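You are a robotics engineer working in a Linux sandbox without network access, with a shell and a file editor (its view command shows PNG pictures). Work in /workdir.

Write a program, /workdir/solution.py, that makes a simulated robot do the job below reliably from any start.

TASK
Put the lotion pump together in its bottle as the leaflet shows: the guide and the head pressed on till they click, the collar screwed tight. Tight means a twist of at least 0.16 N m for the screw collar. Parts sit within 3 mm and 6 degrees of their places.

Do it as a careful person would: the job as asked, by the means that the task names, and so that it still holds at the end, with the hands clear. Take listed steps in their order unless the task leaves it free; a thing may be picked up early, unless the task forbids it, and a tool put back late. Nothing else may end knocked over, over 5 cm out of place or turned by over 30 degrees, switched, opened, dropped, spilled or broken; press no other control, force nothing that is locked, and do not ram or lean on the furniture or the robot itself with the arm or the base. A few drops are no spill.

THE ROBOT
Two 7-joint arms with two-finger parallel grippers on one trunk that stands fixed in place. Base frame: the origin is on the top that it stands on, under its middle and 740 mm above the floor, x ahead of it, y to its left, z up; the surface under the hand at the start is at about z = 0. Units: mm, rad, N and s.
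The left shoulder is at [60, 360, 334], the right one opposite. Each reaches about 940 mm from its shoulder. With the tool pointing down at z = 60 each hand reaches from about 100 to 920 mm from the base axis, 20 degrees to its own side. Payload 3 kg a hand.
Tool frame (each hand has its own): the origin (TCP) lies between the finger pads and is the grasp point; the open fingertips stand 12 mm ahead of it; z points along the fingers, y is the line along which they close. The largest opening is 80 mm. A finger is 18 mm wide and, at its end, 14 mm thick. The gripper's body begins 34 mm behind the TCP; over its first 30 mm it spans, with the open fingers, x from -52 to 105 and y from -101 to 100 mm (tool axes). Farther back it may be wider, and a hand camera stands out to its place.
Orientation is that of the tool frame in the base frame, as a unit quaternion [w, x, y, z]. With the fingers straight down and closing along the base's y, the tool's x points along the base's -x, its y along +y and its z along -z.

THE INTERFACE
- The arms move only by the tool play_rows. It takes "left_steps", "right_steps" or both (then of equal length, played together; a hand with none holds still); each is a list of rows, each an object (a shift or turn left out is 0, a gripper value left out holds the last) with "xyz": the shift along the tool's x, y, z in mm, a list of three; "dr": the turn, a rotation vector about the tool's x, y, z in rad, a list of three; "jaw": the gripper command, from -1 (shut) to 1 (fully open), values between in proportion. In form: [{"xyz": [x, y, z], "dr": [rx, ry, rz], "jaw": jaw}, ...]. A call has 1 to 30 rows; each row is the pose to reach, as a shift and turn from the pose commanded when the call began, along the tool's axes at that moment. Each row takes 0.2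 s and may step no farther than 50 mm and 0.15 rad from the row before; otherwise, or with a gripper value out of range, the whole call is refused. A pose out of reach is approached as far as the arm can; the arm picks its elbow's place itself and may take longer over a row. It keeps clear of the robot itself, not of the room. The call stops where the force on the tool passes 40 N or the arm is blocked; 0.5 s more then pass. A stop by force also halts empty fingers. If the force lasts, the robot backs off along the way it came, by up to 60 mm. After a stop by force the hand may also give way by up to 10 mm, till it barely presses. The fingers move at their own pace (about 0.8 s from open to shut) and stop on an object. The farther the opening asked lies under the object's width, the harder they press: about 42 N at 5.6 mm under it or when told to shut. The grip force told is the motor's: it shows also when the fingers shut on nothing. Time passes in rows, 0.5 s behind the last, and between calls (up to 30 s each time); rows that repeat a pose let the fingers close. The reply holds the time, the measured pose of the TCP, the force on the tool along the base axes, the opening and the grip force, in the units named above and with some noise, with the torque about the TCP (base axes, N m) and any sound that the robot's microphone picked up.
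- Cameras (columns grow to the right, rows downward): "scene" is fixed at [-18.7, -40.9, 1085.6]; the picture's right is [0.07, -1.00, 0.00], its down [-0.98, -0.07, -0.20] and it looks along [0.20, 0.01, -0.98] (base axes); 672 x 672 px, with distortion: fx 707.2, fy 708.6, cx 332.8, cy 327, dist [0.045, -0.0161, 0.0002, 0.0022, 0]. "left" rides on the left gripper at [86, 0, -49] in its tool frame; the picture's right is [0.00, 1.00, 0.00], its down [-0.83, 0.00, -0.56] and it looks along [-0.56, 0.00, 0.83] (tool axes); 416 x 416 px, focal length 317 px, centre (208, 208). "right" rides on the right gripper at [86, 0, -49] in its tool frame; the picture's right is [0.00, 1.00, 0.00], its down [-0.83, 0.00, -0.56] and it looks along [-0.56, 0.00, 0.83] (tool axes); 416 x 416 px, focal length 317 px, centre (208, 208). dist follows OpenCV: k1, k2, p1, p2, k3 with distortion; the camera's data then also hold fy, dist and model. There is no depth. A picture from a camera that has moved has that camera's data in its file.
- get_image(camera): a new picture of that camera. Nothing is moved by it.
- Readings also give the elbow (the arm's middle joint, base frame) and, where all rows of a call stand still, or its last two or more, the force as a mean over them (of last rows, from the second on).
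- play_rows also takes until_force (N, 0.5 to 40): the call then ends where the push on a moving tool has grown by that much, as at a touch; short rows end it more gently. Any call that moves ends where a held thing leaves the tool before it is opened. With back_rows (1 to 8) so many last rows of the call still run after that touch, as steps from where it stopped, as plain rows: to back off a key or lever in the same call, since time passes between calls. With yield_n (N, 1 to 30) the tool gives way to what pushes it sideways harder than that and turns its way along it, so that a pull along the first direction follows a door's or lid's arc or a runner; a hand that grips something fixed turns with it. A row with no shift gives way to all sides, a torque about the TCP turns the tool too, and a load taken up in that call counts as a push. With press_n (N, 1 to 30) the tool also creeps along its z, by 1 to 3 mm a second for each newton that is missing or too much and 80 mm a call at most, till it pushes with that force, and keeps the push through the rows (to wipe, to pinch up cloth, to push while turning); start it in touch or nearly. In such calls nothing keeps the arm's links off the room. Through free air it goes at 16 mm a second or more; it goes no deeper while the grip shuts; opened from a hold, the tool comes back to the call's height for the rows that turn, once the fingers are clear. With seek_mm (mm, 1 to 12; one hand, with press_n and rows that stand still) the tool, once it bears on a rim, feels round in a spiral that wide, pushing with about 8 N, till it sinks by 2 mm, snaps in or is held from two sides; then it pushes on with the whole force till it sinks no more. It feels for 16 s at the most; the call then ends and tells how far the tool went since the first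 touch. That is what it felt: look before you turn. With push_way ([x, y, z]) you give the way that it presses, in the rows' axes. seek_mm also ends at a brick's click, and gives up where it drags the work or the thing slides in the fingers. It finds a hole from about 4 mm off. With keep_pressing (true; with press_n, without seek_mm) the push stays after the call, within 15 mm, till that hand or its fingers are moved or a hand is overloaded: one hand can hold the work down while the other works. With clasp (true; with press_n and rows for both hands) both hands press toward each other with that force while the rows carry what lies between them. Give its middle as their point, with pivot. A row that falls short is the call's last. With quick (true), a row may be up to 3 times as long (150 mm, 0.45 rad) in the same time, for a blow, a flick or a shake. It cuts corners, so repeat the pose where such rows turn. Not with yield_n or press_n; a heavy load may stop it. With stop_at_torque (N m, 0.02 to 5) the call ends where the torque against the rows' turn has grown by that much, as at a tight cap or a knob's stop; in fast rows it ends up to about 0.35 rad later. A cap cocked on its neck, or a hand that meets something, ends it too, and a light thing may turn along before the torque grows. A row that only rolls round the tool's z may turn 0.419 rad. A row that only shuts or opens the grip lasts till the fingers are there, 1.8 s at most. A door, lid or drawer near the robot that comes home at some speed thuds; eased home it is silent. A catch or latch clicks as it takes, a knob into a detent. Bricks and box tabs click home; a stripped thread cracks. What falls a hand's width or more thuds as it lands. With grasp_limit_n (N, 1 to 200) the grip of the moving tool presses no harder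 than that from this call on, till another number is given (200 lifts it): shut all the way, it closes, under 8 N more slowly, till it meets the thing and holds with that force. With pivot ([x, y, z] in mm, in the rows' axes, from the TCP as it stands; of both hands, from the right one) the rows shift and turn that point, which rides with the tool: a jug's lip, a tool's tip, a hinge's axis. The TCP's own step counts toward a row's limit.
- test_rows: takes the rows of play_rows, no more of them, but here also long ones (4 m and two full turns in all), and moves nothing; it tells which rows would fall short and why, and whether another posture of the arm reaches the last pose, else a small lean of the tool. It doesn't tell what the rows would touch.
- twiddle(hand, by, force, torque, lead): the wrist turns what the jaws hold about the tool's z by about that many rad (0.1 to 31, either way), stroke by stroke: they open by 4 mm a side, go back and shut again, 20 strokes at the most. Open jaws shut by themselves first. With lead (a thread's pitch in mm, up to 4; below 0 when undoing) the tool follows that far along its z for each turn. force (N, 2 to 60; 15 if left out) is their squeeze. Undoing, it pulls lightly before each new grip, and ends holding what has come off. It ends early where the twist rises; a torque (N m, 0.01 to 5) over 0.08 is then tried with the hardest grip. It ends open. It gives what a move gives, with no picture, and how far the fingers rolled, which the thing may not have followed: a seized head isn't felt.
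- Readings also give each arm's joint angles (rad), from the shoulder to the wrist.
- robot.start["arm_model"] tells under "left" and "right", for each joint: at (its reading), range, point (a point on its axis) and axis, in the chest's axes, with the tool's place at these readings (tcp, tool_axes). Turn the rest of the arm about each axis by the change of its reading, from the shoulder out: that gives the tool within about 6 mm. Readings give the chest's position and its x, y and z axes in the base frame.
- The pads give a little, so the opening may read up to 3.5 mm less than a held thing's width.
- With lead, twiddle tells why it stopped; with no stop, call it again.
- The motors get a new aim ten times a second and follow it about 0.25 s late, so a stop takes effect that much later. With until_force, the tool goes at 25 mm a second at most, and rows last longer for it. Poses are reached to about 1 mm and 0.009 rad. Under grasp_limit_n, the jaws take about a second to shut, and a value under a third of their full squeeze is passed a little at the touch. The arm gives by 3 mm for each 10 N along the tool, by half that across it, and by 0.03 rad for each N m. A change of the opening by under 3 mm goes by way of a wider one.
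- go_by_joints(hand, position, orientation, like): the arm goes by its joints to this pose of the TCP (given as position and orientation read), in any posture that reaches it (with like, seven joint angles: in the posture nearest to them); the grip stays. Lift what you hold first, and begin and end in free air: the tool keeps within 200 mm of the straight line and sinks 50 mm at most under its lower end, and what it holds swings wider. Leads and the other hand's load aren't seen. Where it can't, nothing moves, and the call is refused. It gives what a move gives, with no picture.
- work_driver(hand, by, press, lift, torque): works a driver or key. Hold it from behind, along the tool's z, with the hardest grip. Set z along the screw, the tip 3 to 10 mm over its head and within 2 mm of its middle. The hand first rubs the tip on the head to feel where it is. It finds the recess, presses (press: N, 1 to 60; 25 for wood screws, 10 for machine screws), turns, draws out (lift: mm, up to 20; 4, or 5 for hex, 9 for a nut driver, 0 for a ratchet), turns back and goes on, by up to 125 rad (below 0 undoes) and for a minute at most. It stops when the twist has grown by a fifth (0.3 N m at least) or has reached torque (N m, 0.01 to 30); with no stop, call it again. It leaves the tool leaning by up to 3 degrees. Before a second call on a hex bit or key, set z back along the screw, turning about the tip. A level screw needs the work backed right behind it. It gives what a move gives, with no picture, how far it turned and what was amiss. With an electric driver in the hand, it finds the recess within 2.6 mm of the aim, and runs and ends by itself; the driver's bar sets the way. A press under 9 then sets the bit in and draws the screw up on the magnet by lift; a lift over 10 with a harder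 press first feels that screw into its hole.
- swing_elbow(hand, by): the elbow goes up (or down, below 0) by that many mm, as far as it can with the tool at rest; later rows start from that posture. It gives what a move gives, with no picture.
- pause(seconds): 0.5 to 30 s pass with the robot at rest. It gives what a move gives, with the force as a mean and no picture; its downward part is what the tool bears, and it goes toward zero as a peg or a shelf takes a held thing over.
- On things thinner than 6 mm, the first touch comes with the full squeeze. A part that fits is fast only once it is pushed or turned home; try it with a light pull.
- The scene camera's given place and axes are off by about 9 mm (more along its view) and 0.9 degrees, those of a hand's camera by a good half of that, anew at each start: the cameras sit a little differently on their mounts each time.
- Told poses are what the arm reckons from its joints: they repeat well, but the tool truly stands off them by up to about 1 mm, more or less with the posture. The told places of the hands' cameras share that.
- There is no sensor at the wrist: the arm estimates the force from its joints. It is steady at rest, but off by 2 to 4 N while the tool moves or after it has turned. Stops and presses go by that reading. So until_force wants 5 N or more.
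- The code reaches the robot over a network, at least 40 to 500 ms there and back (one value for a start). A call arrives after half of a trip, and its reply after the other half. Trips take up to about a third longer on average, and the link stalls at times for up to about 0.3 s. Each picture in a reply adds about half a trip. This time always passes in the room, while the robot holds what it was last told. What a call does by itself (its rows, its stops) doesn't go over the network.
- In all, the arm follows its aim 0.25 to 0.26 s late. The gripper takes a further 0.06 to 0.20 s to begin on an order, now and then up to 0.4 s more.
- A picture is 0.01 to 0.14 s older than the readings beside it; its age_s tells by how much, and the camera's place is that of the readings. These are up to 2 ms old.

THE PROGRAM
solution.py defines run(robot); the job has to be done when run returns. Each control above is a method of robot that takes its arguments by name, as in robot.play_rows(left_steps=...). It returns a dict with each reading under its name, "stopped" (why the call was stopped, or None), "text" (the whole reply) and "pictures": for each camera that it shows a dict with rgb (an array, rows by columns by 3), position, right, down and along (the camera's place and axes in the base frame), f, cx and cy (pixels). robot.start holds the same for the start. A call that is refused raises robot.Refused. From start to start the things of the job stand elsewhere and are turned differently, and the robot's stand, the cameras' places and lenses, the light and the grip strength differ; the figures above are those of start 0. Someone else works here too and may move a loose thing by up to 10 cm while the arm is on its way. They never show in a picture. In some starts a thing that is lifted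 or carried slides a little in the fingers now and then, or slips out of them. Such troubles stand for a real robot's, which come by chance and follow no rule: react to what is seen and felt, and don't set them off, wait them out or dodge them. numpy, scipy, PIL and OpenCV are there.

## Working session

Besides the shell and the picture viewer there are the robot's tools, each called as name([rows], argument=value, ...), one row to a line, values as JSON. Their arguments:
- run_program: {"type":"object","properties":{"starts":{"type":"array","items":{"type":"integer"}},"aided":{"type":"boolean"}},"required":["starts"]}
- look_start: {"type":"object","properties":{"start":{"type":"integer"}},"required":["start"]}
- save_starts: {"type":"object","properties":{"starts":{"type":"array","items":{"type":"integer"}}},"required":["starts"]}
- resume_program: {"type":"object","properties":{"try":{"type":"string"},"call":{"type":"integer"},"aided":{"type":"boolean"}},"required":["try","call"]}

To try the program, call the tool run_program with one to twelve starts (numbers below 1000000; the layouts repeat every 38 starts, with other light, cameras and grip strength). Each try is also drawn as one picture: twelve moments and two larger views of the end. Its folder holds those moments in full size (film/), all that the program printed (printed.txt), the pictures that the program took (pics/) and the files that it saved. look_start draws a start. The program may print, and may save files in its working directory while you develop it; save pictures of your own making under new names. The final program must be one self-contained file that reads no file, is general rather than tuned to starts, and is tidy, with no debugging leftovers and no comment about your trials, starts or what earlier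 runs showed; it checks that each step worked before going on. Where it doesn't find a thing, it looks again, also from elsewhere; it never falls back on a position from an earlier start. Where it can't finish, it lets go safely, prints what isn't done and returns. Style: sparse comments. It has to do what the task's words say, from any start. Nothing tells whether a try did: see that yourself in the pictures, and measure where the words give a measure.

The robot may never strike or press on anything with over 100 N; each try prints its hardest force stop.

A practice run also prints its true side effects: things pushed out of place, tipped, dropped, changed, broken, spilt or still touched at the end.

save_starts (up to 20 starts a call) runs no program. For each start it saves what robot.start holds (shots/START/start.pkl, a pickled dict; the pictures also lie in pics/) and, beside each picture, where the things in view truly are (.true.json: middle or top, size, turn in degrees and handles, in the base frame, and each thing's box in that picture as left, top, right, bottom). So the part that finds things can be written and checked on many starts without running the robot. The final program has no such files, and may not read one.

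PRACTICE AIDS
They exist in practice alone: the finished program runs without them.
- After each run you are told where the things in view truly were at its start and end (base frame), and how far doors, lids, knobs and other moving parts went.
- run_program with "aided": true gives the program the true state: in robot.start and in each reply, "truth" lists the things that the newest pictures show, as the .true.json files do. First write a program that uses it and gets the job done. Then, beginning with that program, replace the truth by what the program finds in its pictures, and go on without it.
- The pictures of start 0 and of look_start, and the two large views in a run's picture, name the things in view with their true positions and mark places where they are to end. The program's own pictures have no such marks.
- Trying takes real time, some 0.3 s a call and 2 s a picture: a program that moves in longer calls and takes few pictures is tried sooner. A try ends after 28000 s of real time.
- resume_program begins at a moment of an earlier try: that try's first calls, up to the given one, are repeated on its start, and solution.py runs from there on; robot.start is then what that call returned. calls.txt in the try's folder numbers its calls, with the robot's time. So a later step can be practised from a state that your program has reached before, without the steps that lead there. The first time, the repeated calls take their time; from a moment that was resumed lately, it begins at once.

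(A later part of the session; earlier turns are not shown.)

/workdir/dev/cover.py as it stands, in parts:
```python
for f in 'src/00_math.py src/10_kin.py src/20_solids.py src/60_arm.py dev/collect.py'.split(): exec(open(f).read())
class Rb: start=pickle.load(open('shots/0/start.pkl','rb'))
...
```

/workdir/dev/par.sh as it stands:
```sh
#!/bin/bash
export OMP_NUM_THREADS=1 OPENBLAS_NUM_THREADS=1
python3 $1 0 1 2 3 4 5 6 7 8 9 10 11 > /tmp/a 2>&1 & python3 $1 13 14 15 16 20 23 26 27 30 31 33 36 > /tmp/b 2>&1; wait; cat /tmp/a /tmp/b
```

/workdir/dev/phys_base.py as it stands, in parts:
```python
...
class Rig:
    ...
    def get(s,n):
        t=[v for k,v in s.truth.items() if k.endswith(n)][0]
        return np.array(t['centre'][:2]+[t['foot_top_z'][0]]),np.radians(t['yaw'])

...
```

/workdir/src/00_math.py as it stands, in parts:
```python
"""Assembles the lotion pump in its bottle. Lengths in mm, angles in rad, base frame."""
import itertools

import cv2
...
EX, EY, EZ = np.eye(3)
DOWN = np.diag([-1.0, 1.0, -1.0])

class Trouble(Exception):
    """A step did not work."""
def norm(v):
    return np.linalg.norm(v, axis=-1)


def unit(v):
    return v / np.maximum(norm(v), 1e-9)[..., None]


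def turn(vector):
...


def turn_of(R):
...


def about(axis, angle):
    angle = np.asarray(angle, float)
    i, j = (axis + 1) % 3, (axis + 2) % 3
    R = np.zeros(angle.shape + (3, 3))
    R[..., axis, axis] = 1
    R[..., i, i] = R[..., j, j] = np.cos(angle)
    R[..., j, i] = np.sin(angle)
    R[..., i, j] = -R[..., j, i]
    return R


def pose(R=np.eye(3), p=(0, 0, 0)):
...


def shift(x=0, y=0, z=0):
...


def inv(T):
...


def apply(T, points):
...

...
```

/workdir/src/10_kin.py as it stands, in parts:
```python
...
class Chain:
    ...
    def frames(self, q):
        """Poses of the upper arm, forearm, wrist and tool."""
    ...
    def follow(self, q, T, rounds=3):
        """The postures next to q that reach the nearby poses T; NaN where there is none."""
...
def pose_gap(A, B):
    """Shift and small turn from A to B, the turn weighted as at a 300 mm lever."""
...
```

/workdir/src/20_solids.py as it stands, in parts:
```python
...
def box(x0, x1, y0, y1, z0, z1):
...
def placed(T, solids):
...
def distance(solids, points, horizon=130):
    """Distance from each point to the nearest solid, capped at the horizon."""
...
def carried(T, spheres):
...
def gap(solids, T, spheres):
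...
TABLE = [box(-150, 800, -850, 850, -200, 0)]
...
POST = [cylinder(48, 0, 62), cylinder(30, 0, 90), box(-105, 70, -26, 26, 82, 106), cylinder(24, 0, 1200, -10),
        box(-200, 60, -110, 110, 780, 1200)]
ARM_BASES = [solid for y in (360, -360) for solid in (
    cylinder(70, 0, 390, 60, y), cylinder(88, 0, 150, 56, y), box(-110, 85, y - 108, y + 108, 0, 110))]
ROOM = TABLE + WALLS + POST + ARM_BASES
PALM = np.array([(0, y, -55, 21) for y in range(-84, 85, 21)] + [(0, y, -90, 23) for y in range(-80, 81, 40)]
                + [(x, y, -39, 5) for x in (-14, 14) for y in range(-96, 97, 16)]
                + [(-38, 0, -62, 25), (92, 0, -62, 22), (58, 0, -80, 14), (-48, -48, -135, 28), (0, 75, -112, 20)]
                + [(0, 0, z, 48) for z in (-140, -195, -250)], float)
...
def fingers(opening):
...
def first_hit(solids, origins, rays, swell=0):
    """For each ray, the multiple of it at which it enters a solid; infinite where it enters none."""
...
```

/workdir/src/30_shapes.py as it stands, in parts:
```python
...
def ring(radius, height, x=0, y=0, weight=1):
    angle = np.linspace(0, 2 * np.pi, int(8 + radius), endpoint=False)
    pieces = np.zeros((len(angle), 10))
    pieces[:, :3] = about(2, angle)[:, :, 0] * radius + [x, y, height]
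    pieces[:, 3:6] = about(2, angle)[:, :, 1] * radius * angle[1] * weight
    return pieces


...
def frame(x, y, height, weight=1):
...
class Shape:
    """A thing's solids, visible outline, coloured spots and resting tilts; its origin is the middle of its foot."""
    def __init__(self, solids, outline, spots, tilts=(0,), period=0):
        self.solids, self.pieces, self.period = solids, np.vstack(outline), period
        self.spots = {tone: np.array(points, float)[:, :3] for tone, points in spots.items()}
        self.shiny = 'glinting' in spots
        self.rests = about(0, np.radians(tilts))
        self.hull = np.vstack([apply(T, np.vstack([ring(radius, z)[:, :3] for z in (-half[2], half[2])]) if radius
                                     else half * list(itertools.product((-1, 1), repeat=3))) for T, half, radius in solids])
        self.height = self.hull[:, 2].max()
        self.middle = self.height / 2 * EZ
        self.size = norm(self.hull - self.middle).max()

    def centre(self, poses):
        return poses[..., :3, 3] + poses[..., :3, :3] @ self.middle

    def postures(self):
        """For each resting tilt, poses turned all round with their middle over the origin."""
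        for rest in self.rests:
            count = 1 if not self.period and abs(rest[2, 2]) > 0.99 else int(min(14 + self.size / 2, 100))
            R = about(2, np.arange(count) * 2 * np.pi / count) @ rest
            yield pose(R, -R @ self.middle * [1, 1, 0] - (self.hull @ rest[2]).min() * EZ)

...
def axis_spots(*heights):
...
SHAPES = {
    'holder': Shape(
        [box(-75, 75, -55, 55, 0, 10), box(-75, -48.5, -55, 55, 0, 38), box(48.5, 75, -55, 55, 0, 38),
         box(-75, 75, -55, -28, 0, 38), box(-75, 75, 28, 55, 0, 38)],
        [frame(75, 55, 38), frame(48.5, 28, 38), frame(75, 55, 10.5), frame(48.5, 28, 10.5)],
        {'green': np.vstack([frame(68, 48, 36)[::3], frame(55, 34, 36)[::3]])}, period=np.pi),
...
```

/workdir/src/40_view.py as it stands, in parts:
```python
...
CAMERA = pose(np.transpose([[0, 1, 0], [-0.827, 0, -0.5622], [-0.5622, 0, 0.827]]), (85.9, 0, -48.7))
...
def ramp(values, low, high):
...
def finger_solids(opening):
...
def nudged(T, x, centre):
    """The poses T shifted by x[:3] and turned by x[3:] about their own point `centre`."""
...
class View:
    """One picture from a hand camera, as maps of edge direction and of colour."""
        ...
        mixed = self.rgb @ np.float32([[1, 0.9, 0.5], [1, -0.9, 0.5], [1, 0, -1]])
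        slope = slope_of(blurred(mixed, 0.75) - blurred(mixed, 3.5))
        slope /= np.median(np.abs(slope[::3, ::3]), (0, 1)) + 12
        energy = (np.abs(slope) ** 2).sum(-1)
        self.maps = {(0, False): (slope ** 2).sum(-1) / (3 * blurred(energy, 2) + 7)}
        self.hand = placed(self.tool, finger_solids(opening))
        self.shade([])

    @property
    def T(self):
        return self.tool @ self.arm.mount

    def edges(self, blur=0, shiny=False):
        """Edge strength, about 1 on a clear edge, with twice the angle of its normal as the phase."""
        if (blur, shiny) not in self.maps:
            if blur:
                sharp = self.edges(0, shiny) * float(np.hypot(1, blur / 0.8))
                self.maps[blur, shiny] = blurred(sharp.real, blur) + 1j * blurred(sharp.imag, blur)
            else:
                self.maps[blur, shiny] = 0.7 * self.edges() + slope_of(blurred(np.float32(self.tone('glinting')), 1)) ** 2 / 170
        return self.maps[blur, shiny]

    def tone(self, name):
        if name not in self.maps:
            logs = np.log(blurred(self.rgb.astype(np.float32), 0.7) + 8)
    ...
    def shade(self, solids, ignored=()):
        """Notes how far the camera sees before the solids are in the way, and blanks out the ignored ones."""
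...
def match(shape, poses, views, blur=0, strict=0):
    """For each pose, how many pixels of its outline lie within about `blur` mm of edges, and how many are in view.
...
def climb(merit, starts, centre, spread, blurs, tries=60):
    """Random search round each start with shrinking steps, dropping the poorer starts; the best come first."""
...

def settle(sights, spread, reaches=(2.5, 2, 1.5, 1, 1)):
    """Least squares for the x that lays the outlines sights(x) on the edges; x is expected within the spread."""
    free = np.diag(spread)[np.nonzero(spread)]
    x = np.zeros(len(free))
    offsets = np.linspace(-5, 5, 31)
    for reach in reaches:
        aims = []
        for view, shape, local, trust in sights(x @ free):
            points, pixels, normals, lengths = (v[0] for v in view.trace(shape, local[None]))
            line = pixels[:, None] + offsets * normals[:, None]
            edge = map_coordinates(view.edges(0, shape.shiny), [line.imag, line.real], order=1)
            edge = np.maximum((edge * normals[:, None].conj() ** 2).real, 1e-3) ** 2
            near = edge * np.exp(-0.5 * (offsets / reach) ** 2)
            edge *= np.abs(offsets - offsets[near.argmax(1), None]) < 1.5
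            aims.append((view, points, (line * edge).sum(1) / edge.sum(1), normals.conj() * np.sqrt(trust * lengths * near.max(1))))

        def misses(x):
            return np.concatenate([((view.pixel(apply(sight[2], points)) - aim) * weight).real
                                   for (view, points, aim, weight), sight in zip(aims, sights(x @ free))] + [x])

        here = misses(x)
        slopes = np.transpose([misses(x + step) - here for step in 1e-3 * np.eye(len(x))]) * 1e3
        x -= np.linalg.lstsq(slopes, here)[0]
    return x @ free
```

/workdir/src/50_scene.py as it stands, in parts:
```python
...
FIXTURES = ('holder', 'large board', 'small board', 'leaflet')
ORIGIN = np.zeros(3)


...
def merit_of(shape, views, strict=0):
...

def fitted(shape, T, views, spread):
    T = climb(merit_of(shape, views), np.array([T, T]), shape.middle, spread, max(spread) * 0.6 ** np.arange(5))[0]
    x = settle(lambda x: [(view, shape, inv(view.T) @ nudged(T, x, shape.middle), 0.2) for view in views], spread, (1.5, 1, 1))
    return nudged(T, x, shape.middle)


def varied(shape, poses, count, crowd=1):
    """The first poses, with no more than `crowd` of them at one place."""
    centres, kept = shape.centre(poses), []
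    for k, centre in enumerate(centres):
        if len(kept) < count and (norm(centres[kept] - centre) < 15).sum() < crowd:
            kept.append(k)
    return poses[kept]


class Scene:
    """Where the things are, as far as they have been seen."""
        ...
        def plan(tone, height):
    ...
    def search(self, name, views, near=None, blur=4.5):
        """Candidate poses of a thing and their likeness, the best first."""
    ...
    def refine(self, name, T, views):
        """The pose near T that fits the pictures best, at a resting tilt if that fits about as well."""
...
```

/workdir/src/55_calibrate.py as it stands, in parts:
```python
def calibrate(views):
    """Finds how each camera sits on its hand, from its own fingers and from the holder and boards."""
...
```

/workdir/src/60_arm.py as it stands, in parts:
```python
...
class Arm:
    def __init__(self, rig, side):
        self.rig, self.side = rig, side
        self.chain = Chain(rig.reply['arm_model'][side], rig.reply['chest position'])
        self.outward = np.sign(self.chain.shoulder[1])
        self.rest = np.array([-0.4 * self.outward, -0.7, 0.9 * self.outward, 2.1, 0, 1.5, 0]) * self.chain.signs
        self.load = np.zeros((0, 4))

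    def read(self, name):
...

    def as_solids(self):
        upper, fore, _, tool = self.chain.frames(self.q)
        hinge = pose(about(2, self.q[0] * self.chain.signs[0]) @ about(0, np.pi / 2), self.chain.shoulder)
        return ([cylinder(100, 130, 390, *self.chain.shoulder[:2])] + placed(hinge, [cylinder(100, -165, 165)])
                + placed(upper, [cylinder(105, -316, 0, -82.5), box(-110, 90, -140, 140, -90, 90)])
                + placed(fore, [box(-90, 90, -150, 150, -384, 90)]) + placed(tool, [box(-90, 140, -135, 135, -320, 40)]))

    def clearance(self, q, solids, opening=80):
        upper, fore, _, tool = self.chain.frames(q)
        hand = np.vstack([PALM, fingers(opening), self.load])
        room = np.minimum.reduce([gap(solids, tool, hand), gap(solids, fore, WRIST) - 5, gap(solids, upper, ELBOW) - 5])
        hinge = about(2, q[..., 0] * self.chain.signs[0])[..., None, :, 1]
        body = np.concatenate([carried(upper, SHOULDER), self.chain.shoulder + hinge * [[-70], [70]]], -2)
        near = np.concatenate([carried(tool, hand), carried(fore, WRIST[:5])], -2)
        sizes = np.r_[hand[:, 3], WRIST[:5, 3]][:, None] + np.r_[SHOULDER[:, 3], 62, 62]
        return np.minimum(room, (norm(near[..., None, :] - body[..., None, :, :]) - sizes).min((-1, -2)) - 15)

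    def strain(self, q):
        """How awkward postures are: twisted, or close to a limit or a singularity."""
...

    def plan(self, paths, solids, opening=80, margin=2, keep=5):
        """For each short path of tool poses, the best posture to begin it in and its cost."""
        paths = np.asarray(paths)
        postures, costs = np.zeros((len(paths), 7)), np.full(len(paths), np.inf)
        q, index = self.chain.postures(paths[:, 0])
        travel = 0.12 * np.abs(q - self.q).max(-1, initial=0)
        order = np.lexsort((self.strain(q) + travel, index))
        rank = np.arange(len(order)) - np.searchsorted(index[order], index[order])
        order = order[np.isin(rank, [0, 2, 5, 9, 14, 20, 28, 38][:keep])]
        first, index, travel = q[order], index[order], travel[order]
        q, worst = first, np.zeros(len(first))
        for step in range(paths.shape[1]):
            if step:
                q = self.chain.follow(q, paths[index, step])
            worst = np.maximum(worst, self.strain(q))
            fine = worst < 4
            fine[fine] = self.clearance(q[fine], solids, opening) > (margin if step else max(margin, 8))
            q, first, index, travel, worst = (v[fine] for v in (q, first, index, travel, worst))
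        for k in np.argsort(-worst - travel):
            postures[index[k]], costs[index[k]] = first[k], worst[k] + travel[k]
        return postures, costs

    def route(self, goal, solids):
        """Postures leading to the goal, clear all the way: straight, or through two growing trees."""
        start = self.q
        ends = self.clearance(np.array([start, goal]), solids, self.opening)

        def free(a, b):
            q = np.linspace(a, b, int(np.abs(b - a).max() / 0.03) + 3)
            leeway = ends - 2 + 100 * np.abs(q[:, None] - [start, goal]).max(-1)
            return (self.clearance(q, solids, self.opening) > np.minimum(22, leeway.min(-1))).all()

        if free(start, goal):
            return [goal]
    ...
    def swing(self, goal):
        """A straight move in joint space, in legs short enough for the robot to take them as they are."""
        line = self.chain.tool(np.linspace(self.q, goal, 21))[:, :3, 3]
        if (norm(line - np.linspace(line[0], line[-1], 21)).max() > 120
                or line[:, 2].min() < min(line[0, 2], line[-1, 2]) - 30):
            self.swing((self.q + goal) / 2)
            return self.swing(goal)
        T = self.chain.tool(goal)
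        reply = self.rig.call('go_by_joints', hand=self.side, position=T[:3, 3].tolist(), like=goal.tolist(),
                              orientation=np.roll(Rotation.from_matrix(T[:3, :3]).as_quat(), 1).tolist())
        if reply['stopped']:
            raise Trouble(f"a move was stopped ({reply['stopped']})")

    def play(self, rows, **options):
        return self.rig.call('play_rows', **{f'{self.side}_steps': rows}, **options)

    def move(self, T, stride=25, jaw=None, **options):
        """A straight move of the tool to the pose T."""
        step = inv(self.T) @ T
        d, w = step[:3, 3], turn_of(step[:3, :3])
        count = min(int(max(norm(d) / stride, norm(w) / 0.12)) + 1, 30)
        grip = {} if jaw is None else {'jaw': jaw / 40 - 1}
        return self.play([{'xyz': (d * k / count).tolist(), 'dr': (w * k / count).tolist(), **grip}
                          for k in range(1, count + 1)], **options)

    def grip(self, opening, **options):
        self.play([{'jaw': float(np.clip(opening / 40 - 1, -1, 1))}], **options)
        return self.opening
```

```bash
cd /workdir && python3 - <<'E'
s=open('src/00_math.py').read()
s=s.replace("import itertools\n","import copy\nimport itertools\nfrom collections import namedtuple\n").replace("DOWN = np.diag","ORIGIN = np.zeros(3)\nDOWN = np.diag")
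s+='''def grid(*ranges):
    return [values.ravel() for values in np.meshgrid(*ranges, indexing='ij')]


def all_round(count):
    return np.arange(count) * 2 * np.pi / count


def pointing(yaw, lean):
    """The tool's axes when it points down, leaning so that its camera rises."""
    return about(2, yaw) @ about(1, lean) @ DOWN


'''
open('src/00_math.py','w').write(s)
s=open('src/50_scene.py').read()
s=s.replace("ORIGIN = np.zeros(3)\n","")
a=s.index('def fitted('); b=s.index('def varied(')
s=s[:a]+'''def fitted(shape, start, views, spread):
    spread = np.array(spread)
    T = climb(merit_of(shape, views), np.array([start] * 2), shape.middle, spread, max(spread) * 0.6 ** np.arange(5))[0]
    T = eased(shape, T, views, spread)
    if not shape.period:
        T[:3, :3] = turn_onto(start[:3, 2], T[:3, 2]) @ start[:3, :3]
    return T


def eased(shape, T, views, spread):
    x = settle(lambda x: [(view, shape, inv(view.T) @ nudged(T, x, shape.middle), 0.2) for view in views], spread)
    return nudged(T, x, shape.middle)


'''+s[b:]
open('src/50_scene.py','w').write(s)
s=open('src/00_math.py').read()
s=s.replace("def about(",'''def turn_onto(a, b):
    return turn(unit(np.cross(a, b)) * np.arctan2(norm(np.cross(a, b)), a @ b))


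def about(''')
open('src/00_math.py','w').write(s)
s=open('src/30_shapes.py').read()
s=s.replace('''        self.height = ''','''        self.corners = np.vstack([apply(T, about(2, all_round(6))[:, :, 0] * radius + half * z if radius
                                        else half * list(itertools.product((-1, 1), (-1, 1), [z])))
                                  for T, half, radius in solids for z in ((-1, 0, 1) if half[2] > 15 else (-1, 1))])
        self.height = ''').replace("np.arange(count) * 2 * np.pi / count","all_round(count)").replace("np.linspace(0, 2 * np.pi, int(8 + radius), endpoint=False)","all_round(int(8 + radius))")
open('src/30_shapes.py','w').write(s)
s=open('src/40_view.py').read()
s=s.replace("reaches=(2.5, 2, 1.5, 1, 1)","reaches=(2.5, 1.5, 1, 1)")
s=s.replace('''    def edges(self''','''    def from_hand(self):
        """The same picture, placed in the tool's frame."""
        view = copy.copy(self)
        view.tool = pose()
        view.shade(finger_solids(self.opening))
        return view

    def edges(self''')
open('src/40_view.py','w').write(s)
s=open('src/60_arm.py').read()
s=s.replace("        self.load = np.zeros((0, 4))\n","        self.mount, self.part, self.held = CAMERA, None, None\n")
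s=s.replace('''    def as_solids(self):
        upper, fore, _, tool = self.chain.frames(self.q)
        hinge = pose(about(2, self.q[0] *''','''    @property
    def tip(self):
        """The fingers and what they hold, as spheres."""
        load = np.pad(apply(self.held, SHAPES[self.part].corners), ((0, 0), (0, 1))) if self.part else np.zeros((0, 4))
        return np.vstack([fingers(self.opening), load])

    def as_solids(self, q):
        upper, fore, _, tool = self.chain.frames(q)
        hinge = pose(about(2, q[0] *''')
s=s.replace("def clearance(self, q, solids, opening=80):","def clearance(self, q, solids, tip):").replace("np.vstack([PALM, fingers(opening), self.load])","np.vstack([PALM, tip])")
s=s.replace("def plan(self, paths, solids, opening=80, margin=2, keep=5):","def plan(self, paths, solids, tip, margin=0.7, keep=5):").replace("self.clearance(q[fine], solids, opening) > (margin if step else max(margin, 8))","self.clearance(q[fine], solids, tip) > (margin if step else max(margin, 6))")
s=s.replace("        start = self.q\n","        start, tip = self.q, self.tip\n").replace("solids, self.opening)","solids, tip)")
s=s.replace('''    def route(self''','''    def can_slide(self, poses, solids):
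        """Which of the nearby poses the tool can move to from where it is."""
        q = self.chain.follow(np.tile(self.q, (len(poses), 1)), poses, 5)
        fine = self.strain(q) < 5
        fine[fine] = self.clearance(q[fine], solids, self.tip) > 6
        return fine

    def route(self''')
a=s.index('        T = self.chain.tool(goal)\n        reply')
s=s[:a]+'''        T = self.chain.tool(goal)
        try:
            reply = self.rig.call('go_by_joints', hand=self.side, position=T[:3, 3].tolist(), like=goal.tolist(),
                                  orientation=np.roll(Rotation.from_matrix(T[:3, :3]).as_quat(), 1).tolist())
        except Trouble:
            if np.abs(goal - self.q).max() > 0.5:
                self.swing((self.q + goal) / 2)
                return self.swing(goal)
            return self.move(T)
        if reply['stopped']:
            raise Trouble(f"a move was stopped ({reply['stopped']})")

    def play(self, rows, **options):
        return self.rig.call('play_rows', **{f'{self.side}_steps': rows}, **options)

    def move(self, T, stride=20, pace=0.12, **stops):
        """A straight move of the tool to the pose T; tells whether one of the stops ended it."""
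        step = inv(self.T) @ T
        d, w = step[:3, 3], turn_of(step[:3, :3])
        count = min(int(max(norm(d) / stride, norm(w) / pace)) + 1, 30)
        stopped = self.play([{'xyz': (d * k / count).tolist(), 'dr': (w * k / count).tolist()}
                             for k in range(1, count + 1)], **stops)['stopped']
        if stopped and not stops:
            raise Trouble(f'a move was stopped ({stopped})')
        return bool(stopped)

    def reach(self, T, stride=20):
        """Moves to the pose T and corrects what the arm falls short by."""
        for _ in range(3):
            self.move(T, stride)
            miss = pose_gap(self.T, T)
            if norm(miss[:3]) < 0.35 and norm(miss[3:]) < 1:
                return
        if norm(miss[:3]) > 3:
            raise Trouble('the arm did not reach its place')

    def grip(self, opening):
        self.play([{'jaw': float(np.clip(opening / 40 - 1, -1, 1))}])
        return self.opening


'''
open('src/60_arm.py','w').write(s)
E
cat > src/70_rig.py <<'E'
# Looking round. A lookout is a camera place, yaw and lean for the left arm; the right arm mirrors it.

LOOKOUTS = [((330, 520, 470), 0.9, 0.62), ((450, 400, 470), 0, 0.55), ((485, 120, 470), -0.2, 0.45), ((320, 270, 450), 0.9, 0.6),
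            ((290, 50, 430), -1.3, 0.55), ((140, 140, 440), -1.6, 0.75), ((200, 60, 420), -0.6, 0.95)]
UNSEEN = [box(-100, 800, -850, 850, 0, 200), box(480, 800, -850, 850, 0, 275)]
EASIEST_FIRST = FIXTURES + ('bottle', 'collar', 'head', 'tube', 'plunger', 'barrel', 'guide', 'spring', 'ball')


class Rig:
    """The robot together with what it knows of the table."""

    def __init__(self, robot):
        self.robot, self.reply, self.heard = robot, robot.start, []
        self.chance = np.random.default_rng(0)
        self.arms = [Arm(self, 'left'), Arm(self, 'right')]
        self.scene, self.leads, self.stack = Scene(), {}, ['holder']
        self.busy, self.surveys = None, 0

    def call(self, name, **arguments):
        try:
            reply = getattr(self.robot, name)(**arguments)
        except self.robot.Refused as refusal:
            raise Trouble(f'{name} was refused ({refusal})') from None
        self.reply = {**self.reply, **reply}
        self.heard += [sound for sound in ('pop', 'snap') if sound in str(reply.get('heard'))]
        for arm in self.arms:
            if arm.part and arm.opening < 4:
                name, arm.part = arm.part, None
                raise Trouble(f'the {name} slipped out of the fingers')
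        return reply

    def other(self, arm):
        return self.arms[arm is self.arms[0]]

    def obstacles(self, arm, but=()):
        return ROOM + self.scene.solids(but) + self.other(arm).as_solids(self.other(arm).rest)

    def wake(self):
        for arm in self.arms:
            x, y, z = arm.T[:3, 3]
            arm.move(pose(arm.T[:3, :3], (min(x, 650), y, max(z, 400))), 45)
        for arm in self.arms:
            arm.go(arm.rest, ROOM + UNSEEN + self.other(arm).as_solids(self.other(arm).q))

    def park(self):
        if self.busy:
            self.busy.go(self.busy.rest, self.obstacles(self.busy))
            self.busy = None

    def go(self, arm, q, also=()):
        """Moves one arm while the other waits at rest."""
        if self.busy is not arm:
            self.park()
            self.busy = arm
        arm.go(q, self.obstacles(arm) + list(also))

    def look(self, arm):
        view = View(arm, self.call('get_image', camera=arm.side)['pictures'][arm.side], arm.opening)
        if arm.part:
            view.hand += placed(view.tool @ arm.held, SHAPES[arm.part].solids)
        return view

    def tour(self, arm):
        """Pictures of the table from all lookouts, which shift and sink on later tours."""
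        views = []
        for place, yaw, lean in LOOKOUTS:
            stray = self.chance.uniform(-1, 1, (12, 4)) * [45, 45, 60, 0.4] - [0, 0, 40, 0]
            stray[0] *= self.surveys > 1
            R = pointing(yaw * arm.outward + stray[:, 3], lean)
            tools = pose(R, np.multiply(place, (1, arm.outward, 1)) + stray[:, :3] - R @ CAMERA[:3, 3])
            postures, costs = arm.plan(tools[:, None], self.obstacles(arm) + UNSEEN, arm.tip, margin=15, keep=8)
            if costs.min() < np.inf:
                self.go(arm, postures[np.argmax(costs < np.inf)], UNSEEN)
                views.append(self.look(arm))
        if not self.surveys:
            arm.grip(25)
            views.append(self.look(arm))
            arm.grip(80)
        return views

    def survey(self):
        """Looks over the whole table and finds everything on it anew."""
        self.park()
        views = [view for arm in self.arms for view in self.tour(arm)]
        if not self.surveys:
            calibrate(views)
        self.surveys += 1
        before, self.scene = self.scene.where, Scene()
        for name in EASIEST_FIRST:
            if name in self.stack[1:] or name in [arm.part for arm in self.arms]:
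                continue
            poses, scores = self.scene.search(name, views)
            self.scene.where[name] = poses[0]
            self.leads[name] = varied(SHAPES[name], poses[scores >= min(scores[0], 0.5 * scores[0])], 4)
            if name in FIXTURES:
                self.scene.where[name] = self.scene.refine(name, poses[0], views)
            if name == 'holder':
                for part in self.stack[1:]:
                    self.scene.where[part] = self.scene.where[name] @ inv(before[name]) @ before[part]

    def look_from(self, R, eyes, costs, count):
        """Pictures from the cheapest camera places that differ enough in their way of looking."""
        tools, rays, views = pose(R, eyes - R @ CAMERA[:3, 3]), R @ CAMERA[:3, 2], []
        plans = [arm.plan(tools[:, None], self.obstacles(arm), arm.tip, margin=15) for arm in self.arms]
        costs = costs + np.array([cost for _, cost in plans])
        for _ in range(count):
            side, k = np.unravel_index(np.argmin(costs + [[0.4 * (arm is not self.busy)] for arm in self.arms]), costs.shape)
            if costs[side, k] == np.inf:
                raise Trouble('there is no place to look from')
            costs[:, rays @ rays[k] > 0.87] += 5
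            self.go(self.arms[side], plans[side][0][k])
            views.append(self.look(self.arms[side]))
        return views

    def look_at(self, name, T, count=2):
        shape = SHAPES[name]
        yaw, lean, extra = grid(all_round(20), (-0.25, 0.05, 0.3, 0.9, 1.15), (0, 70, 150))
        R = pointing(yaw, lean)
        aim = apply(T, (shape.height - 8) * EZ) if name in self.stack else shape.centre(T)
        eyes = aim - R @ CAMERA[:3, 2] * (140 + 0.8 * shape.size + extra)[:, None]
        points = apply(T, shape.corners)
        hidden = first_hit(self.scene.solids([name], above=9.5) + POST + ARM_BASES, points, eyes[:, None] - points) < 1
        return self.look_from(R, eyes, extra / 150 + 4 * hidden.mean(-1), count)

    def inspect(self, name, T):
        """The likeness and pose of a loose part, seen from close to where it is thought to be."""
        shape = SHAPES[name]
        for _ in range(2):
            lead, views = T, self.look_at(name, T)
            poses, scores = self.scene.search(name, views, near=lead, blur=2.5)
            T = self.scene.refine(name, poses[0], views)
            if scores[0] < 0.12 or norm(shape.centre(T) - shape.centre(lead)) < 20:
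                break
            self.scene.where[name] = T
        return scores[0], T

    def locate(self, name):
        sure = 0.17 if SHAPES[name].shiny else 0.3
        for attempt in range(name not in self.scene.where, 4):
            if attempt:
                self.survey()
            finds = []
            for lead in self.leads[name] if attempt else [self.scene.where[name]]:
                finds.append(self.inspect(name, lead))
                if finds[-1][0] > sure:
                    break
            score, T = max(finds, key=lambda find: find[0])
            if score > (sure / 2 if attempt else sure):
                self.scene.where[name] = T
                return
        raise Trouble(f'the {name} is nowhere to be seen')


E
cat > src/80_grasp.py <<'E'
# Choosing a hold. A part goes onto another; its foot ends at `seat` and is let go at `release` above the table.
# `slack` is how far short of that it may stop. A grip is a width, its span along the axis and its number of sides.

Part = namedtuple('Part', 'onto seat release slack grips')
PARTS = {
    'bottle': Part('holder', 10, 10, 4, [(54, 70, 106, 2), (35, 114, 134, 24)]),
    'barrel': Part('bottle', 74, 75, 3, [(26, 73, 86, 24)]),
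    'tube': Part('barrel', 18, 92, 1.5, [(20, 65, 76, 24)]),
    'ball': Part('barrel', 84, 160, 1.5, [(12, 3, 9, 24)]),
    'spring': Part('barrel', 94, 142, 6, [(18.5, 0, 40, 24)]),
    'plunger': Part('barrel', 134, 137, 4, [(12, 12, 62, 24)]),
    'guide': Part('plunger', 152, 152, 5.5, [(26, 8, 18, 24)]),
    'collar': Part('guide', 128, 137, 4, [(42.8, 0, 21, 24)]),
    'head': Part('plunger', 184, 184, 8, [(32, 15, 22, 24)]),
}
Hold = namedtuple('Hold', 'cost arm posture grasp width ends')
SPARE = 14


def raised(T, *heights):
    return np.stack([shift(z=height) @ T for height in heights], -3)


def grasps(name, T, solids, goal, goal_solids, grip):
    """Tool poses in the part's frame, as a spin about its axis and the rest, with their costs."""
    width, low, high, sides = grip
    lean, height, aside = grid(np.linspace(-1.5, 1.5, 17), np.arange(max(low, high - 20), high + 11), np.arange(-4, 11, 2))
    G = pose(pointing(0, lean), np.c_[np.where(lean < 0, -aside, aside), 0 * aside, height])
    x, _, z = carried(inv(G), axis_spots(*np.arange(low + 0.25, high, 0.5))).T
    touch = 0.5 * ((np.abs(x) < 8.5) & (z > -6) & (z < 10.5)).sum(0)
    costs = 5 / (touch + 0.01) + 0.5 * np.abs(lean - 0.3) + 0.3 * (lean < 0) + 0.03 * np.abs(aside)
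    jaws = np.vstack([fingers(width + 1), fingers(width + SPARE)])
    hand = np.vstack([jaws, PALM + [0, 0, 0, 2]])
    fine = touch >= 4
    fine[fine] = (gap(SHAPES[name].solids[:3], G[fine], hand) > 0) & (gap(goal_solids, goal @ G[fine], hand) > 0.9)
    yaw, k = grid(all_round(sides), np.nonzero(fine)[0])
    spins, G, lean, costs = pose(about(2, yaw)), G[k], lean[k], costs[k]
    for obstacles, spheres in ((solids, jaws), (placed(T, SHAPES[name].solids[3:]), jaws), (solids, hand[len(jaws):])):
        room = (distance(obstacles, carried(T @ spins @ G, spheres), 60) - spheres[:, 3]).min(-1)
        spins, G, lean, yaw, costs = (v[room > 0.9] for v in (spins, G, lean, yaw, costs + 0.4 * ramp(room, 6, 1)))
    order = np.argsort(costs)
    best = order[np.unique(np.c_[lean, yaw][order], True, axis=0)[1]]
    return spins[best], G[best], costs[best]


def misfit(name, ends, goal):
    """The cost of a part's turn about its axis: the bottle must suit the pocket, the nozzle had best run along it."""
    if name not in ('bottle', 'head') or goal is None:
        return np.where(carried(ends, SHAPES[name].corners)[..., 2].min(-1) < -3, np.inf, 0)
    return np.where(np.abs(ends[..., :3, 0] @ goal[:3, 0]) > 0.999, 0, np.inf if name == 'bottle' else 1.5)


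def choose_hold(rig, name, goals, rise, seat=None):
    """The cheapest way for either arm to take the part so that it can also bring it to one of the goals."""
    T, solids, holds = rig.scene.where[name], ROOM + rig.scene.solids([name]), []
    below = TABLE + rig.scene.solids(set(SHAPES) - set(rig.stack))
    for grip in PARTS[name].grips:
        spins, G, costs = grasps(name, T, solids, goals[0], TABLE if seat is None else below, grip)
        tools, tip = T @ spins @ G, fingers(grip[0] + SPARE)
        paths = np.stack([tools @ shift(z=-60), tools @ shift(z=-25), tools, shift(z=12) @ tools,
                          shift(z=12) @ tools @ shift(z=-40)], 1)
        for arm in rig.arms:
            obstacles = rig.obstacles(arm, [name])
            postures, taking = arm.plan(paths, obstacles, tip)
            fine = np.nonzero(taking < np.inf)[0]
            if not len(fine):
                continue
            kinds, kind = np.unique(G[fine], return_inverse=True, axis=0)
            bringing = arm.plan(raised((goals @ kinds[:, None]).reshape(-1, 4, 4), rise, rise / 2, 0), obstacles, tip, keep=3)[1]
            ends = goals @ inv(spins[fine])[:, None]
            total = (costs + taking)[fine] + (bringing.reshape(len(kinds), -1)[kind] + misfit(name, ends, seat)).min(1)
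            k = fine[total.argmin()]
            holds.append(Hold(total.min(), arm, postures[k], spins[k] @ G[k], grip[0], ends[total.argmin()]))
    return min((hold for hold in holds if hold.cost < np.inf), key=lambda hold: hold.cost, default=None)


def squeezed(held):
    """A part's pose in the hand once the pads have centred it."""
    axis, foot = held[:3, 2], held[:3, 3]
    level = unit(axis * [1, 0, 1])
    return pose(turn_onto(axis, level) @ held[:3, :3], (foot - axis * (foot @ axis)) * [1, 0, 1] + level * (foot @ axis))


E
cat > src/90_job.py <<'E'
class Job(Rig):
    def seat(self, name, height=None):
        """The pose in which a part belongs, or the one with its foot at another height."""
        part = PARTS[name]
        base = PARTS[part.onto].seat if part.onto in PARTS else 0
        return self.scene.where[part.onto] @ shift(z=(height or part.seat) - base)

    def goals(self, name):
        """The poses at which the part is let go, and how far above them it clears the stack."""
        top = max(self.scene.where[part][2, 3] + SHAPES[part].height for part in self.stack)
        goal = self.seat(name, PARTS[name].release)
        return goal @ pose(about(2, all_round(24))), top - goal[2, 3]

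    def free_places(self, name):
        x, y = grid(np.arange(220, 601, 20), np.arange(-560, 561, 20))
        places = np.c_[x, y, 0 * x]
        solids = self.scene.solids([name]) + POST + ARM_BASES
        room = np.minimum(distance(solids, places, 70 + SHAPES[name].size), distance(solids, places + 100 * EZ, 200) - 40)
        chosen = []
        for _ in range(3):
            chosen.append(places[np.argmax(room - 0.02 * np.abs(x - 420) - 0.02 * np.abs(y))])
            room = room - 25 * (norm(places - chosen[-1]) < 150)
        return pose(p=chosen)

    def rest_goals(self, name, R):
        turns = pose(about(2, all_round(12)) @ R, -(SHAPES[name].hull @ R[2]).min() * EZ)
        return (self.free_places(name)[:, None] @ turns).reshape(-1, 4, 4)

    def pick(self, name, hold):
        arm, shape, T = hold.arm, SHAPES[name], self.scene.where[name]
        self.go(arm, hold.posture)
        views = [self.look(arm)]
        if not self.still_there(name, views):
            raise Trouble(f'the {name} is no longer where it was seen')
        arm.grip(hold.width + SPARE)
        if arm.move(T @ hold.grasp @ shift(z=-6), until_force=10):
            raise Trouble(f'the hand met something on its way to the {name}')
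        views.append(self.look(arm))
        if not self.still_there(name, views[1:]):
            raise Trouble(f'the {name} is no longer where it was seen')
        self.scene.shade(views, name)
        T = self.scene.where[name] = eased(shape, fitted(shape, T, views, [1, 1, 0, 0, 0, 0]), views, [1, 1, 0.5, 0, 0, 0])
        arm.reach(T @ hold.grasp, 4)
        held = squeezed(inv(arm.T) @ T)
        if not -4.5 < arm.grip(0) - hold.width < 3:
            raise Trouble(f'the fingers did not close on the {name}')
        arm.part, arm.held = name, held
        del self.scene.where[name]
        arm.move(shift(z=12) @ arm.T, 6)
        arm.move(arm.T @ shift(z=-40))

    def still_there(self, name, views):
        shape = SHAPES[name]
        self.scene.shade(views, name)
        found, total = match(shape, fitted(shape, self.scene.where[name], views, [1, 1, 0, 0, 0, 0])[None], views, strict=1)
        return found[0] > 0.12 * (total[0] - 60)

    def hover(self, arm, ends, rise, costs=0):
        """Brings the held part over the handiest of the poses `ends` and tells which that is."""
        paths = raised(ends @ inv(arm.held), rise, rise / 2, 5)
        postures, reaching = arm.plan(paths, self.obstacles(arm), fingers(arm.opening + SPARE), keep=8)
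        k = np.argmin(reaching + costs)
        if (reaching + costs)[k] == np.inf:
            raise Trouble(f'the {arm.part} cannot be brought there as it is held')
        self.go(arm, postures[k])
        return k

    def set_down(self, arm, ends):
        end = ends[self.hover(arm, ends, 45, misfit(arm.part, ends, None))]
        self.check_hold(arm, [self.look(arm)])
        arm.reach(shift(z=14) @ end @ inv(arm.held))
        arm.move(shift(z=-1) @ end @ inv(arm.held), 2, until_force=6)
        self.let_go(arm)
        arm.move(arm.T @ shift(z=-50))

    def let_go(self, arm):
        self.scene.where[arm.part], arm.part = arm.T @ arm.held, None
        arm.grip(arm.opening + SPARE)

    def check_hold(self, arm, views):
        """Measures how the part sits between the fingers, in which it may have slid."""
        shape, views = SHAPES[arm.part], [view.from_hand() for view in views]
        if arm.part != 'ball':
            near = eased(shape, arm.held, views, [0.4, 0.15, 0.4, 0.004, 0.008, 0.004])
            far = fitted(shape, arm.held, views, [3, 0.2, 3, 0.005, 0.08, 0.005])
            merits = merit_of(shape, views)(np.array([near, far]), 0)
            arm.held = far if merits[1] > 1.25 * merits[0] + 20 else near

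    def find_stack(self, views):
        """Follows the holder, with all that is in it, to where the pictures show it."""
        where, names = self.scene.where, self.stack[:2]
        for view in views:
            view.shade(view.hand + self.scene.solids(self.stack))
        shape = Shape.joined([(SHAPES[name], inv(where['holder']) @ where[name]) for name in self.stack])
        T = fitted(shape, where['holder'], views, [2, 2, 0.3, 0, 0, 0.02])
        found, total = match(shape, T[None], views, strict=1)
        if found[0] < 0.2 * total[0] + 10:
            return False
        where.update({name: T @ inv(where['holder']) @ where[name] for name in self.stack})
        return True

    def take_aim(self, arm):
        """Measures the held part and its target from two places beside it; false if the target is gone."""
        onto, above = PARTS[arm.part].onto, arm.T
        shape, view = SHAPES[onto], self.look(arm)
        angle, radius = grid(all_round(12), (25, 50))
        steps = pose(p=about(2, angle) @ EX * radius[:, None])
        self.scene.shade([view], onto)
        seen = []
        for step in steps:
            view.shade(view.hand + placed(inv(step), self.scene.solids([onto], above=9.5)))
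            seen.append(match(shape, inv(step) @ self.scene.where[onto][None], [view])[1][0])
        seen, views = np.where(arm.can_slide(steps @ above, self.obstacles(arm)), seen, -1), [view]
        for _ in range(2):
            if seen.max() > 0:
                step = steps[seen.argmax()]
                seen[norm(steps[:, :3, 3] - step[:3, 3]) < 55] /= 10
                arm.move(step @ above)
                views.append(self.look(arm))
        if not self.find_stack(views):
            return False
        self.scene.shade(views, onto)
        self.scene.where[onto] = eased(shape, self.scene.where[onto], views, [0.7, 0.7, 0.4, 0, 0, 0])
        self.check_hold(arm, views)
        return True

    def lower(self, arm, goal):
        """Lowers the tool towards the goal until it meets something; tells how far above the goal it is then."""
        for height in (56, 32, 8, 0):
            if arm.T[2, 3] - goal[2, 3] > 1.3 * height and arm.move(shift(z=height) @ goal, 2, until_force=6):
                break
        return arm.T[2, 3] - goal[2, 3]

    def feed(self, arm, goal, radius):
        """Lowers the held part into place, trying round about wherever it stops on a rim."""
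        offset, ledge = ORIGIN, np.inf
        while (left := self.lower(arm, shift(*offset) @ goal)) > PARTS[arm.part].slack:
            if left < ledge - 2:
                ledge, others = left, list(offset + about(2, 2.4 * np.arange(8)) @ EX * radius)
            if not others:
                return False
            offset = others.pop()
            arm.move(shift(z=5) @ arm.T)
            arm.reach(shift(*offset + (left + 2.5) * EZ) @ goal)
        return True

    def press(self, arm):
        """Pushes down in small steps until the part snaps on."""
        start, free = arm.T, arm.read('ft_force')[2]
        for _ in range(14):
            if 'snap' in self.heard or arm.read('ft_force')[2] - free > 22:
                break
            arm.move(shift(z=arm.T[2, 3] - start[2, 3] - 1.3) @ start)
        return 'snap' in self.heard

    def insert(self, arm):
        name = arm.part
        for radius in (1, 1.8, 1, 2.8):
            goals, rise = self.goals(name)
            k = self.hover(arm, goals, rise + 18, misfit(name, goals, self.seat(name)))
            if not self.take_aim(arm):
                self.survey()
                continue
            goal = self.goals(name)[0][k] @ inv(arm.held)
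            arm.move(shift(z=rise + 16) @ goal)
            arm.reach(shift(z=rise + 5) @ goal, 6)
            self.heard.clear()
            if self.feed(arm, goal, radius) and (name not in ('guide', 'head') or self.press(arm)):
                self.let_go(arm)
                self.scene.where[name] = self.seat(name) @ pose(about(2, all_round(24)[k] * (name == 'head')))
                self.stack.append(name)
                return arm.move(shift(z=45) @ arm.T)
            arm.move(shift(z=goal[2, 3] + rise + 18 - arm.T[2, 3]) @ arm.T, 8)
        raise Trouble(f'the {name} would not go in')

    def screw(self):
        """Turns the collar in strokes, gripped at a slant past the stem, until it resists."""
        yaw, lean, sweep = grid(all_round(24), (0.85, 1, 1.15, -1.05), (1.8, 1.3, 0.8))
        turns = yaw[:, None] - sweep[:, None] * np.r_[0, np.linspace(0, 1, 7)]
        paths = pose(pointing(turns, lean[:, None]), self.seat('collar', 150)[:3, 3] + np.outer([50] + 7 * [0], EZ))
        plans = [arm.plan(paths, self.obstacles(arm, ['collar']), fingers(60), margin=3) for arm in self.arms]
        costs = np.array([cost for _, cost in plans]) + 1.5 / sweep + np.abs(lean - 0.85)
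        side, k = np.unravel_index(costs.argmin(), costs.shape)
        if costs[side, k] == np.inf:
            raise Trouble('neither hand can turn the collar')
        arm, start, end = self.arms[side], paths[k, 1], shift(z=-0.7 - sweep[k] * 2 / np.pi) @ paths[k, -1]
        self.go(arm, plans[side][0][k])
        arm.grip(60)
        for _ in range(int(24 / sweep[k])):
            arm.reach(start)
            if abs(arm.grip(0) - 42) > 4:
                raise Trouble('the fingers did not close on the collar')
            arm.move(end, pace=0.06, stop_at_torque=0.4)
            twist = arm.read('torque')[2]
            arm.grip(60)
            twist -= arm.read('torque')[2]
            if twist > 0.3:
                break
        arm.move(shift(z=50) @ arm.T)
        return twist > 0.3

    def verify(self, name):
        if name in ('tube', 'ball', 'spring'):
            yaw, lean, height = grid(all_round(20), (0.3, 0.6, 0.9), (130, 170))
            views = self.look_from(pointing(yaw, lean), self.seat(name, 160)[:3, 3] + np.outer(height, EZ), height / 100, 1)
        else:
            views = self.look_at(name, self.scene.where[name])
        self.find_stack(views)
        return True

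    def fetch(self, name):
        """Gets the part into a hand that can put it in, turning it over on the table first where needed."""
        for _ in range(4):
            self.locate(name)
            T = self.scene.where[name]
            if name == 'spring' and T[2, 2] < -0.5:
                T = T @ pose(about(0, np.pi), SHAPES[name].height * EZ)
            if not SHAPES[name].period:
                T = T @ pose(about(2, -np.arctan2(T[2, 0], T[2, 1] + 1e-3)))
            self.scene.where[name] = T
            goals, rise = self.goals(name)
            if hold := choose_hold(self, name, goals, rise + 18, self.seat(name)):
                self.pick(name, hold)
                return hold.arm
            for R in (np.eye(3), about(1, np.pi / 2), about(1, -np.pi / 2)):
                if hold := choose_hold(self, name, self.rest_goals(name, R), 45):
                    self.pick(name, hold)
                    self.set_down(hold.arm, hold.ends)
                    break
            else:
                break
        raise Trouble(f'there is no way to take the {name}')

    def work(self):
        self.wake()
        self.survey()
        for name in PARTS:
            self.insert(self.fetch(name))
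            if name == 'collar':
                self.screw()
            self.verify(name)
        self.park()


def run(robot):
    job = Job(robot)
    try:
        job.work()
    except Trouble as trouble:
        print(f'Stopped because {trouble}. Not done: {", ".join(name for name in PARTS if name not in job.stack)}.')
E
python3 - <<'E'
s=open('/workdir/src/30_shapes.py').read()
s=s.replace('''    def centre(self''','''    @staticmethod
    def joined(members):
        solids = [solid for shape, T in members for solid in placed(T, shape.solids)]
        return Shape(solids, [np.c_[apply(T, p[:, :3]), p[:, 3:6] @ T[:3, :3].T, p[:, 6], p[:, 7:] @ T[:3, :3].T]
                              for shape, T in members for p in [shape.pieces]], {})

    def centre(self''')
open('/workdir/src/30_shapes.py','w').write(s)
E
cat > dev/plan.py <<'E'
exec(open('/workdir/dev/lab.py').read())
class R_:
    Refused=ZeroDivisionError
for s in [int(a) for a in sys.argv[1:]]:
    r=R_(); r.start=pickle.load(open(f'/workdir/shots/{s}/start.pkl','rb')); job=Job(r); W=job.scene.where=pickle.load(open(f'/workdir/data/ref{s}.pkl','rb')); out=[]; t=time.time()
    for name in PARTS:
        T=W[name]
        if not SHAPES[name].period: W[name]=T@pose(about(2,-np.arctan2(T[2,0],T[2,1]+1e-3)))
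        goals,rise=job.goals(name); h=choose_hold(job,name,goals,rise+18,job.seat(name)); tag=''
        for i,R in enumerate((np.eye(3),about(1,np.pi/2),about(1,-np.pi/2))):
            if not h: h=choose_hold(job,name,job.rest_goals(name,R),45); tag=f'*DOWN{i}*'
        if h:
            G=h.grasp; lean=np.arctan2(G[2,0],-G[2,2]); out.append(f"{name[:3]}{'L'*int(T[2,2]<.7)}{tag} {h.arm.side[0]}{'n'*(h.width==35)} {h.cost:.1f}/{lean:.1f}")
        else: out.append(f'**{name} NONE**')
        W[name]=job.seat(name); job.stack.append(name)
    print(s,' '.join(out),f'{time.time()-t:.0f}s',flush=True)
E
dev/par.sh dev/plan.py
```

```text
0 bot rn 0.6/0.4 bar r 0.8/0.4 tub r 1.4/0.2 bal r 1.6/0.4 spr l 0.7/0.4 plu l 0.7/0.6 gui r 0.9/0.4 col l 1.0/0.8 hea l 1.1/0.4 21s
1 botL ln 1.6/1.3 bar l 0.9/0.6 tub r 1.4/0.2 bal l 1.8/0.4 spr l 0.6/0.4 plu l 0.6/0.4 gui l 0.9/0.2 col r 0.9/0.8 hea l 1.1/0.4 20s
2 bot ln 0.6/0.4 bar r 1.1/0.6 tub l 1.2/0.2 bal r 1.9/0.6 spr l 0.8/0.4 plu l 0.7/0.4 guiL r 2.6/1.3 col r 1.7/0.4 hea l 1.1/0.4 19s
3 bot rn 0.7/0.4 bar r 0.9/0.4 tub r 1.3/0.2 bal r 1.7/0.6 spr r 1.2/0.4 plu l 0.7/0.4 gui r 1.0/0.2 col l 1.0/0.8 hea r 1.1/0.4 21s
4 bot ln 0.8/0.6 bar r 1.0/0.4 tub l 1.3/0.2 bal l 1.6/0.4 spr l 1.0/0.9 plu l 0.7/0.6 gui l 1.9/0.8 col l 1.0/0.8 hea l 1.2/0.4 16s
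5 bot ln 1.0/0.8 bar l 1.3/0.9 tub r 1.6/0.2 **ball NONE** spr r 0.6/0.4 plu r 0.6/0.4 gui r 1.3/0.8 **collar NONE** hea r 1.0/0.4 19s
6 botL ln 2.6/1.1 bar l 0.8/0.4 tub r 1.5/0.4 bal r 1.8/0.4 **spring NONE** plu l 0.7/0.4 guiL l 1.6/0.9 col l 1.0/0.8 hea r 1.7/0.9 14s
7 bot rn 0.7/0.4 bar r 0.9/0.4 tub l 1.6/0.4 bal r 1.6/0.4 spr r 0.7/0.2 plu r 0.6/0.4 **guide NONE** col r 1.0/0.8 hea l 1.2/0.4 22s
8 bot rn 0.7/0.4 bar r 0.9/0.2 tub l 1.4/0.2 bal r 1.6/0.4 sprL l 1.7/1.3 plu r 0.7/0.4 gui l 1.1/0.2 col l 1.0/0.8 hea l 1.3/0.4 16s
9 botL rn 1.9/1.5 bar r 0.9/0.4 tub l 1.4/0.2 bal l 1.7/0.4 spr l 0.7/0.4 plu r 0.6/0.4 gui l 1.0/0.2 col r 1.1/0.8 hea l 1.1/0.2 17s
10 bot rn 0.6/0.4 bar l 0.9/0.4 tub r 1.4/0.2 bal r 1.7/0.6 spr l 0.8/0.4 plu l 0.7/0.4 guiL l 2.8/-1.5 col l 1.0/0.8 hea r 1.1/0.4 20s
11 bot ln 0.6/0.4 bar r 0.9/0.4 tub r 1.4/0.2 bal r 1.7/0.6 spr r 0.7/0.4 plu l 0.6/0.4 gui r 1.0/0.2 col l 0.9/0.8 hea l 1.1/0.4 20s
13 **bottle NONE** bar l 1.0/0.4 tub r 1.5/0.4 bal l 1.7/0.4 spr l 0.8/0.6 plu r 0.7/0.4 gui r 1.1/0.6 col l 0.9/0.8 **head NONE** 17s
14 bot ln 0.7/0.6 bar r 1.2/0.8 tubL l 3.6/-0.6 bal r 1.6/0.4 spr l 0.7/0.4 pluL r 2.8/1.5 gui r 1.1/0.6 col r 1.1/0.6 hea l 1.1/0.4 15s
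15 bot ln 0.7/0.6 bar l 0.8/0.4 tub l 1.3/0.2 bal l 1.7/0.4 spr r 0.8/0.8 plu l 0.7/0.4 gui l 1.0/0.2 col l 1.0/0.8 hea r 1.1/0.4 21s
16 bot rn 0.6/0.4 bar r 0.9/0.4 tub r 1.3/0.2 bal r 1.7/0.6 sprL*DOWN1* r 2.2/-1.5 plu r 1.0/0.2 gui l 1.1/0.2 col l 1.0/0.8 hea r 1.2/0.4 18s
20 bot rn 0.6/0.4 bar r 0.9/0.6 tub r 1.3/0.2 bal l 1.8/0.4 spr r 0.7/0.6 plu r 0.7/0.6 guiL l 2.6/-1.5 col r 1.4/0.6 hea l 1.1/0.4 20s
23 bot ln 0.6/0.4 **barrel NONE** tub l 1.6/0.6 bal l 1.7/0.4 spr l 0.6/0.4 plu l 0.6/0.4 gui l 1.4/0.4 col l 1.0/0.8 hea l 1.1/0.2 21s
26 bot rn 0.8/0.4 bar l 1.0/0.4 tub r 1.4/0.2 bal r 1.6/0.4 spr r 0.6/0.4 plu r 0.7/0.4 **guide NONE** col r 0.9/0.8 hea r 1.1/0.4 22s
27 botL ln 2.0/0.9 bar r 0.9/0.4 tub l 2.1/0.9 bal r 1.7/0.4 spr l 0.7/0.4 plu l 0.7/0.4 gui l 1.1/0.2 col l 1.0/0.8 hea r 2.3/0.8 15s
30 botL ln 1.9/-0.8 bar r 0.8/0.4 tubL*DOWN0* r 1.7/1.5 bal l 1.7/0.4 spr r 0.6/0.4 plu r 0.6/0.4 gui l 1.2/0.4 col l 1.0/0.8 hea l 1.1/0.4 18s
31 botL ln 1.4/1.1 bar l 1.1/0.6 tub r 1.3/0.2 bal r 1.6/0.4 spr r 0.6/0.4 pluL r 3.1/1.5 gui r 0.9/0.2 col r 2.2/-0.4 hea l 1.3/0.4 13s
33 bot ln 0.6/0.4 bar l 0.8/0.4 tub l 1.4/0.2 bal r 1.7/0.4 spr l 0.6/0.4 plu l 0.8/0.6 gui l 1.1/0.0 col r 0.9/0.8 hea r 1.2/0.4 17s
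36 bot rn 0.7/0.4 barL r 1.6/1.1 tub r 1.5/0.4 bal l 1.6/0.4 **spring NONE** plu l 0.6/0.4 gui r 1.1/0.4 col l 0.9/0.8 hea l 1.3/0.4 18s
```

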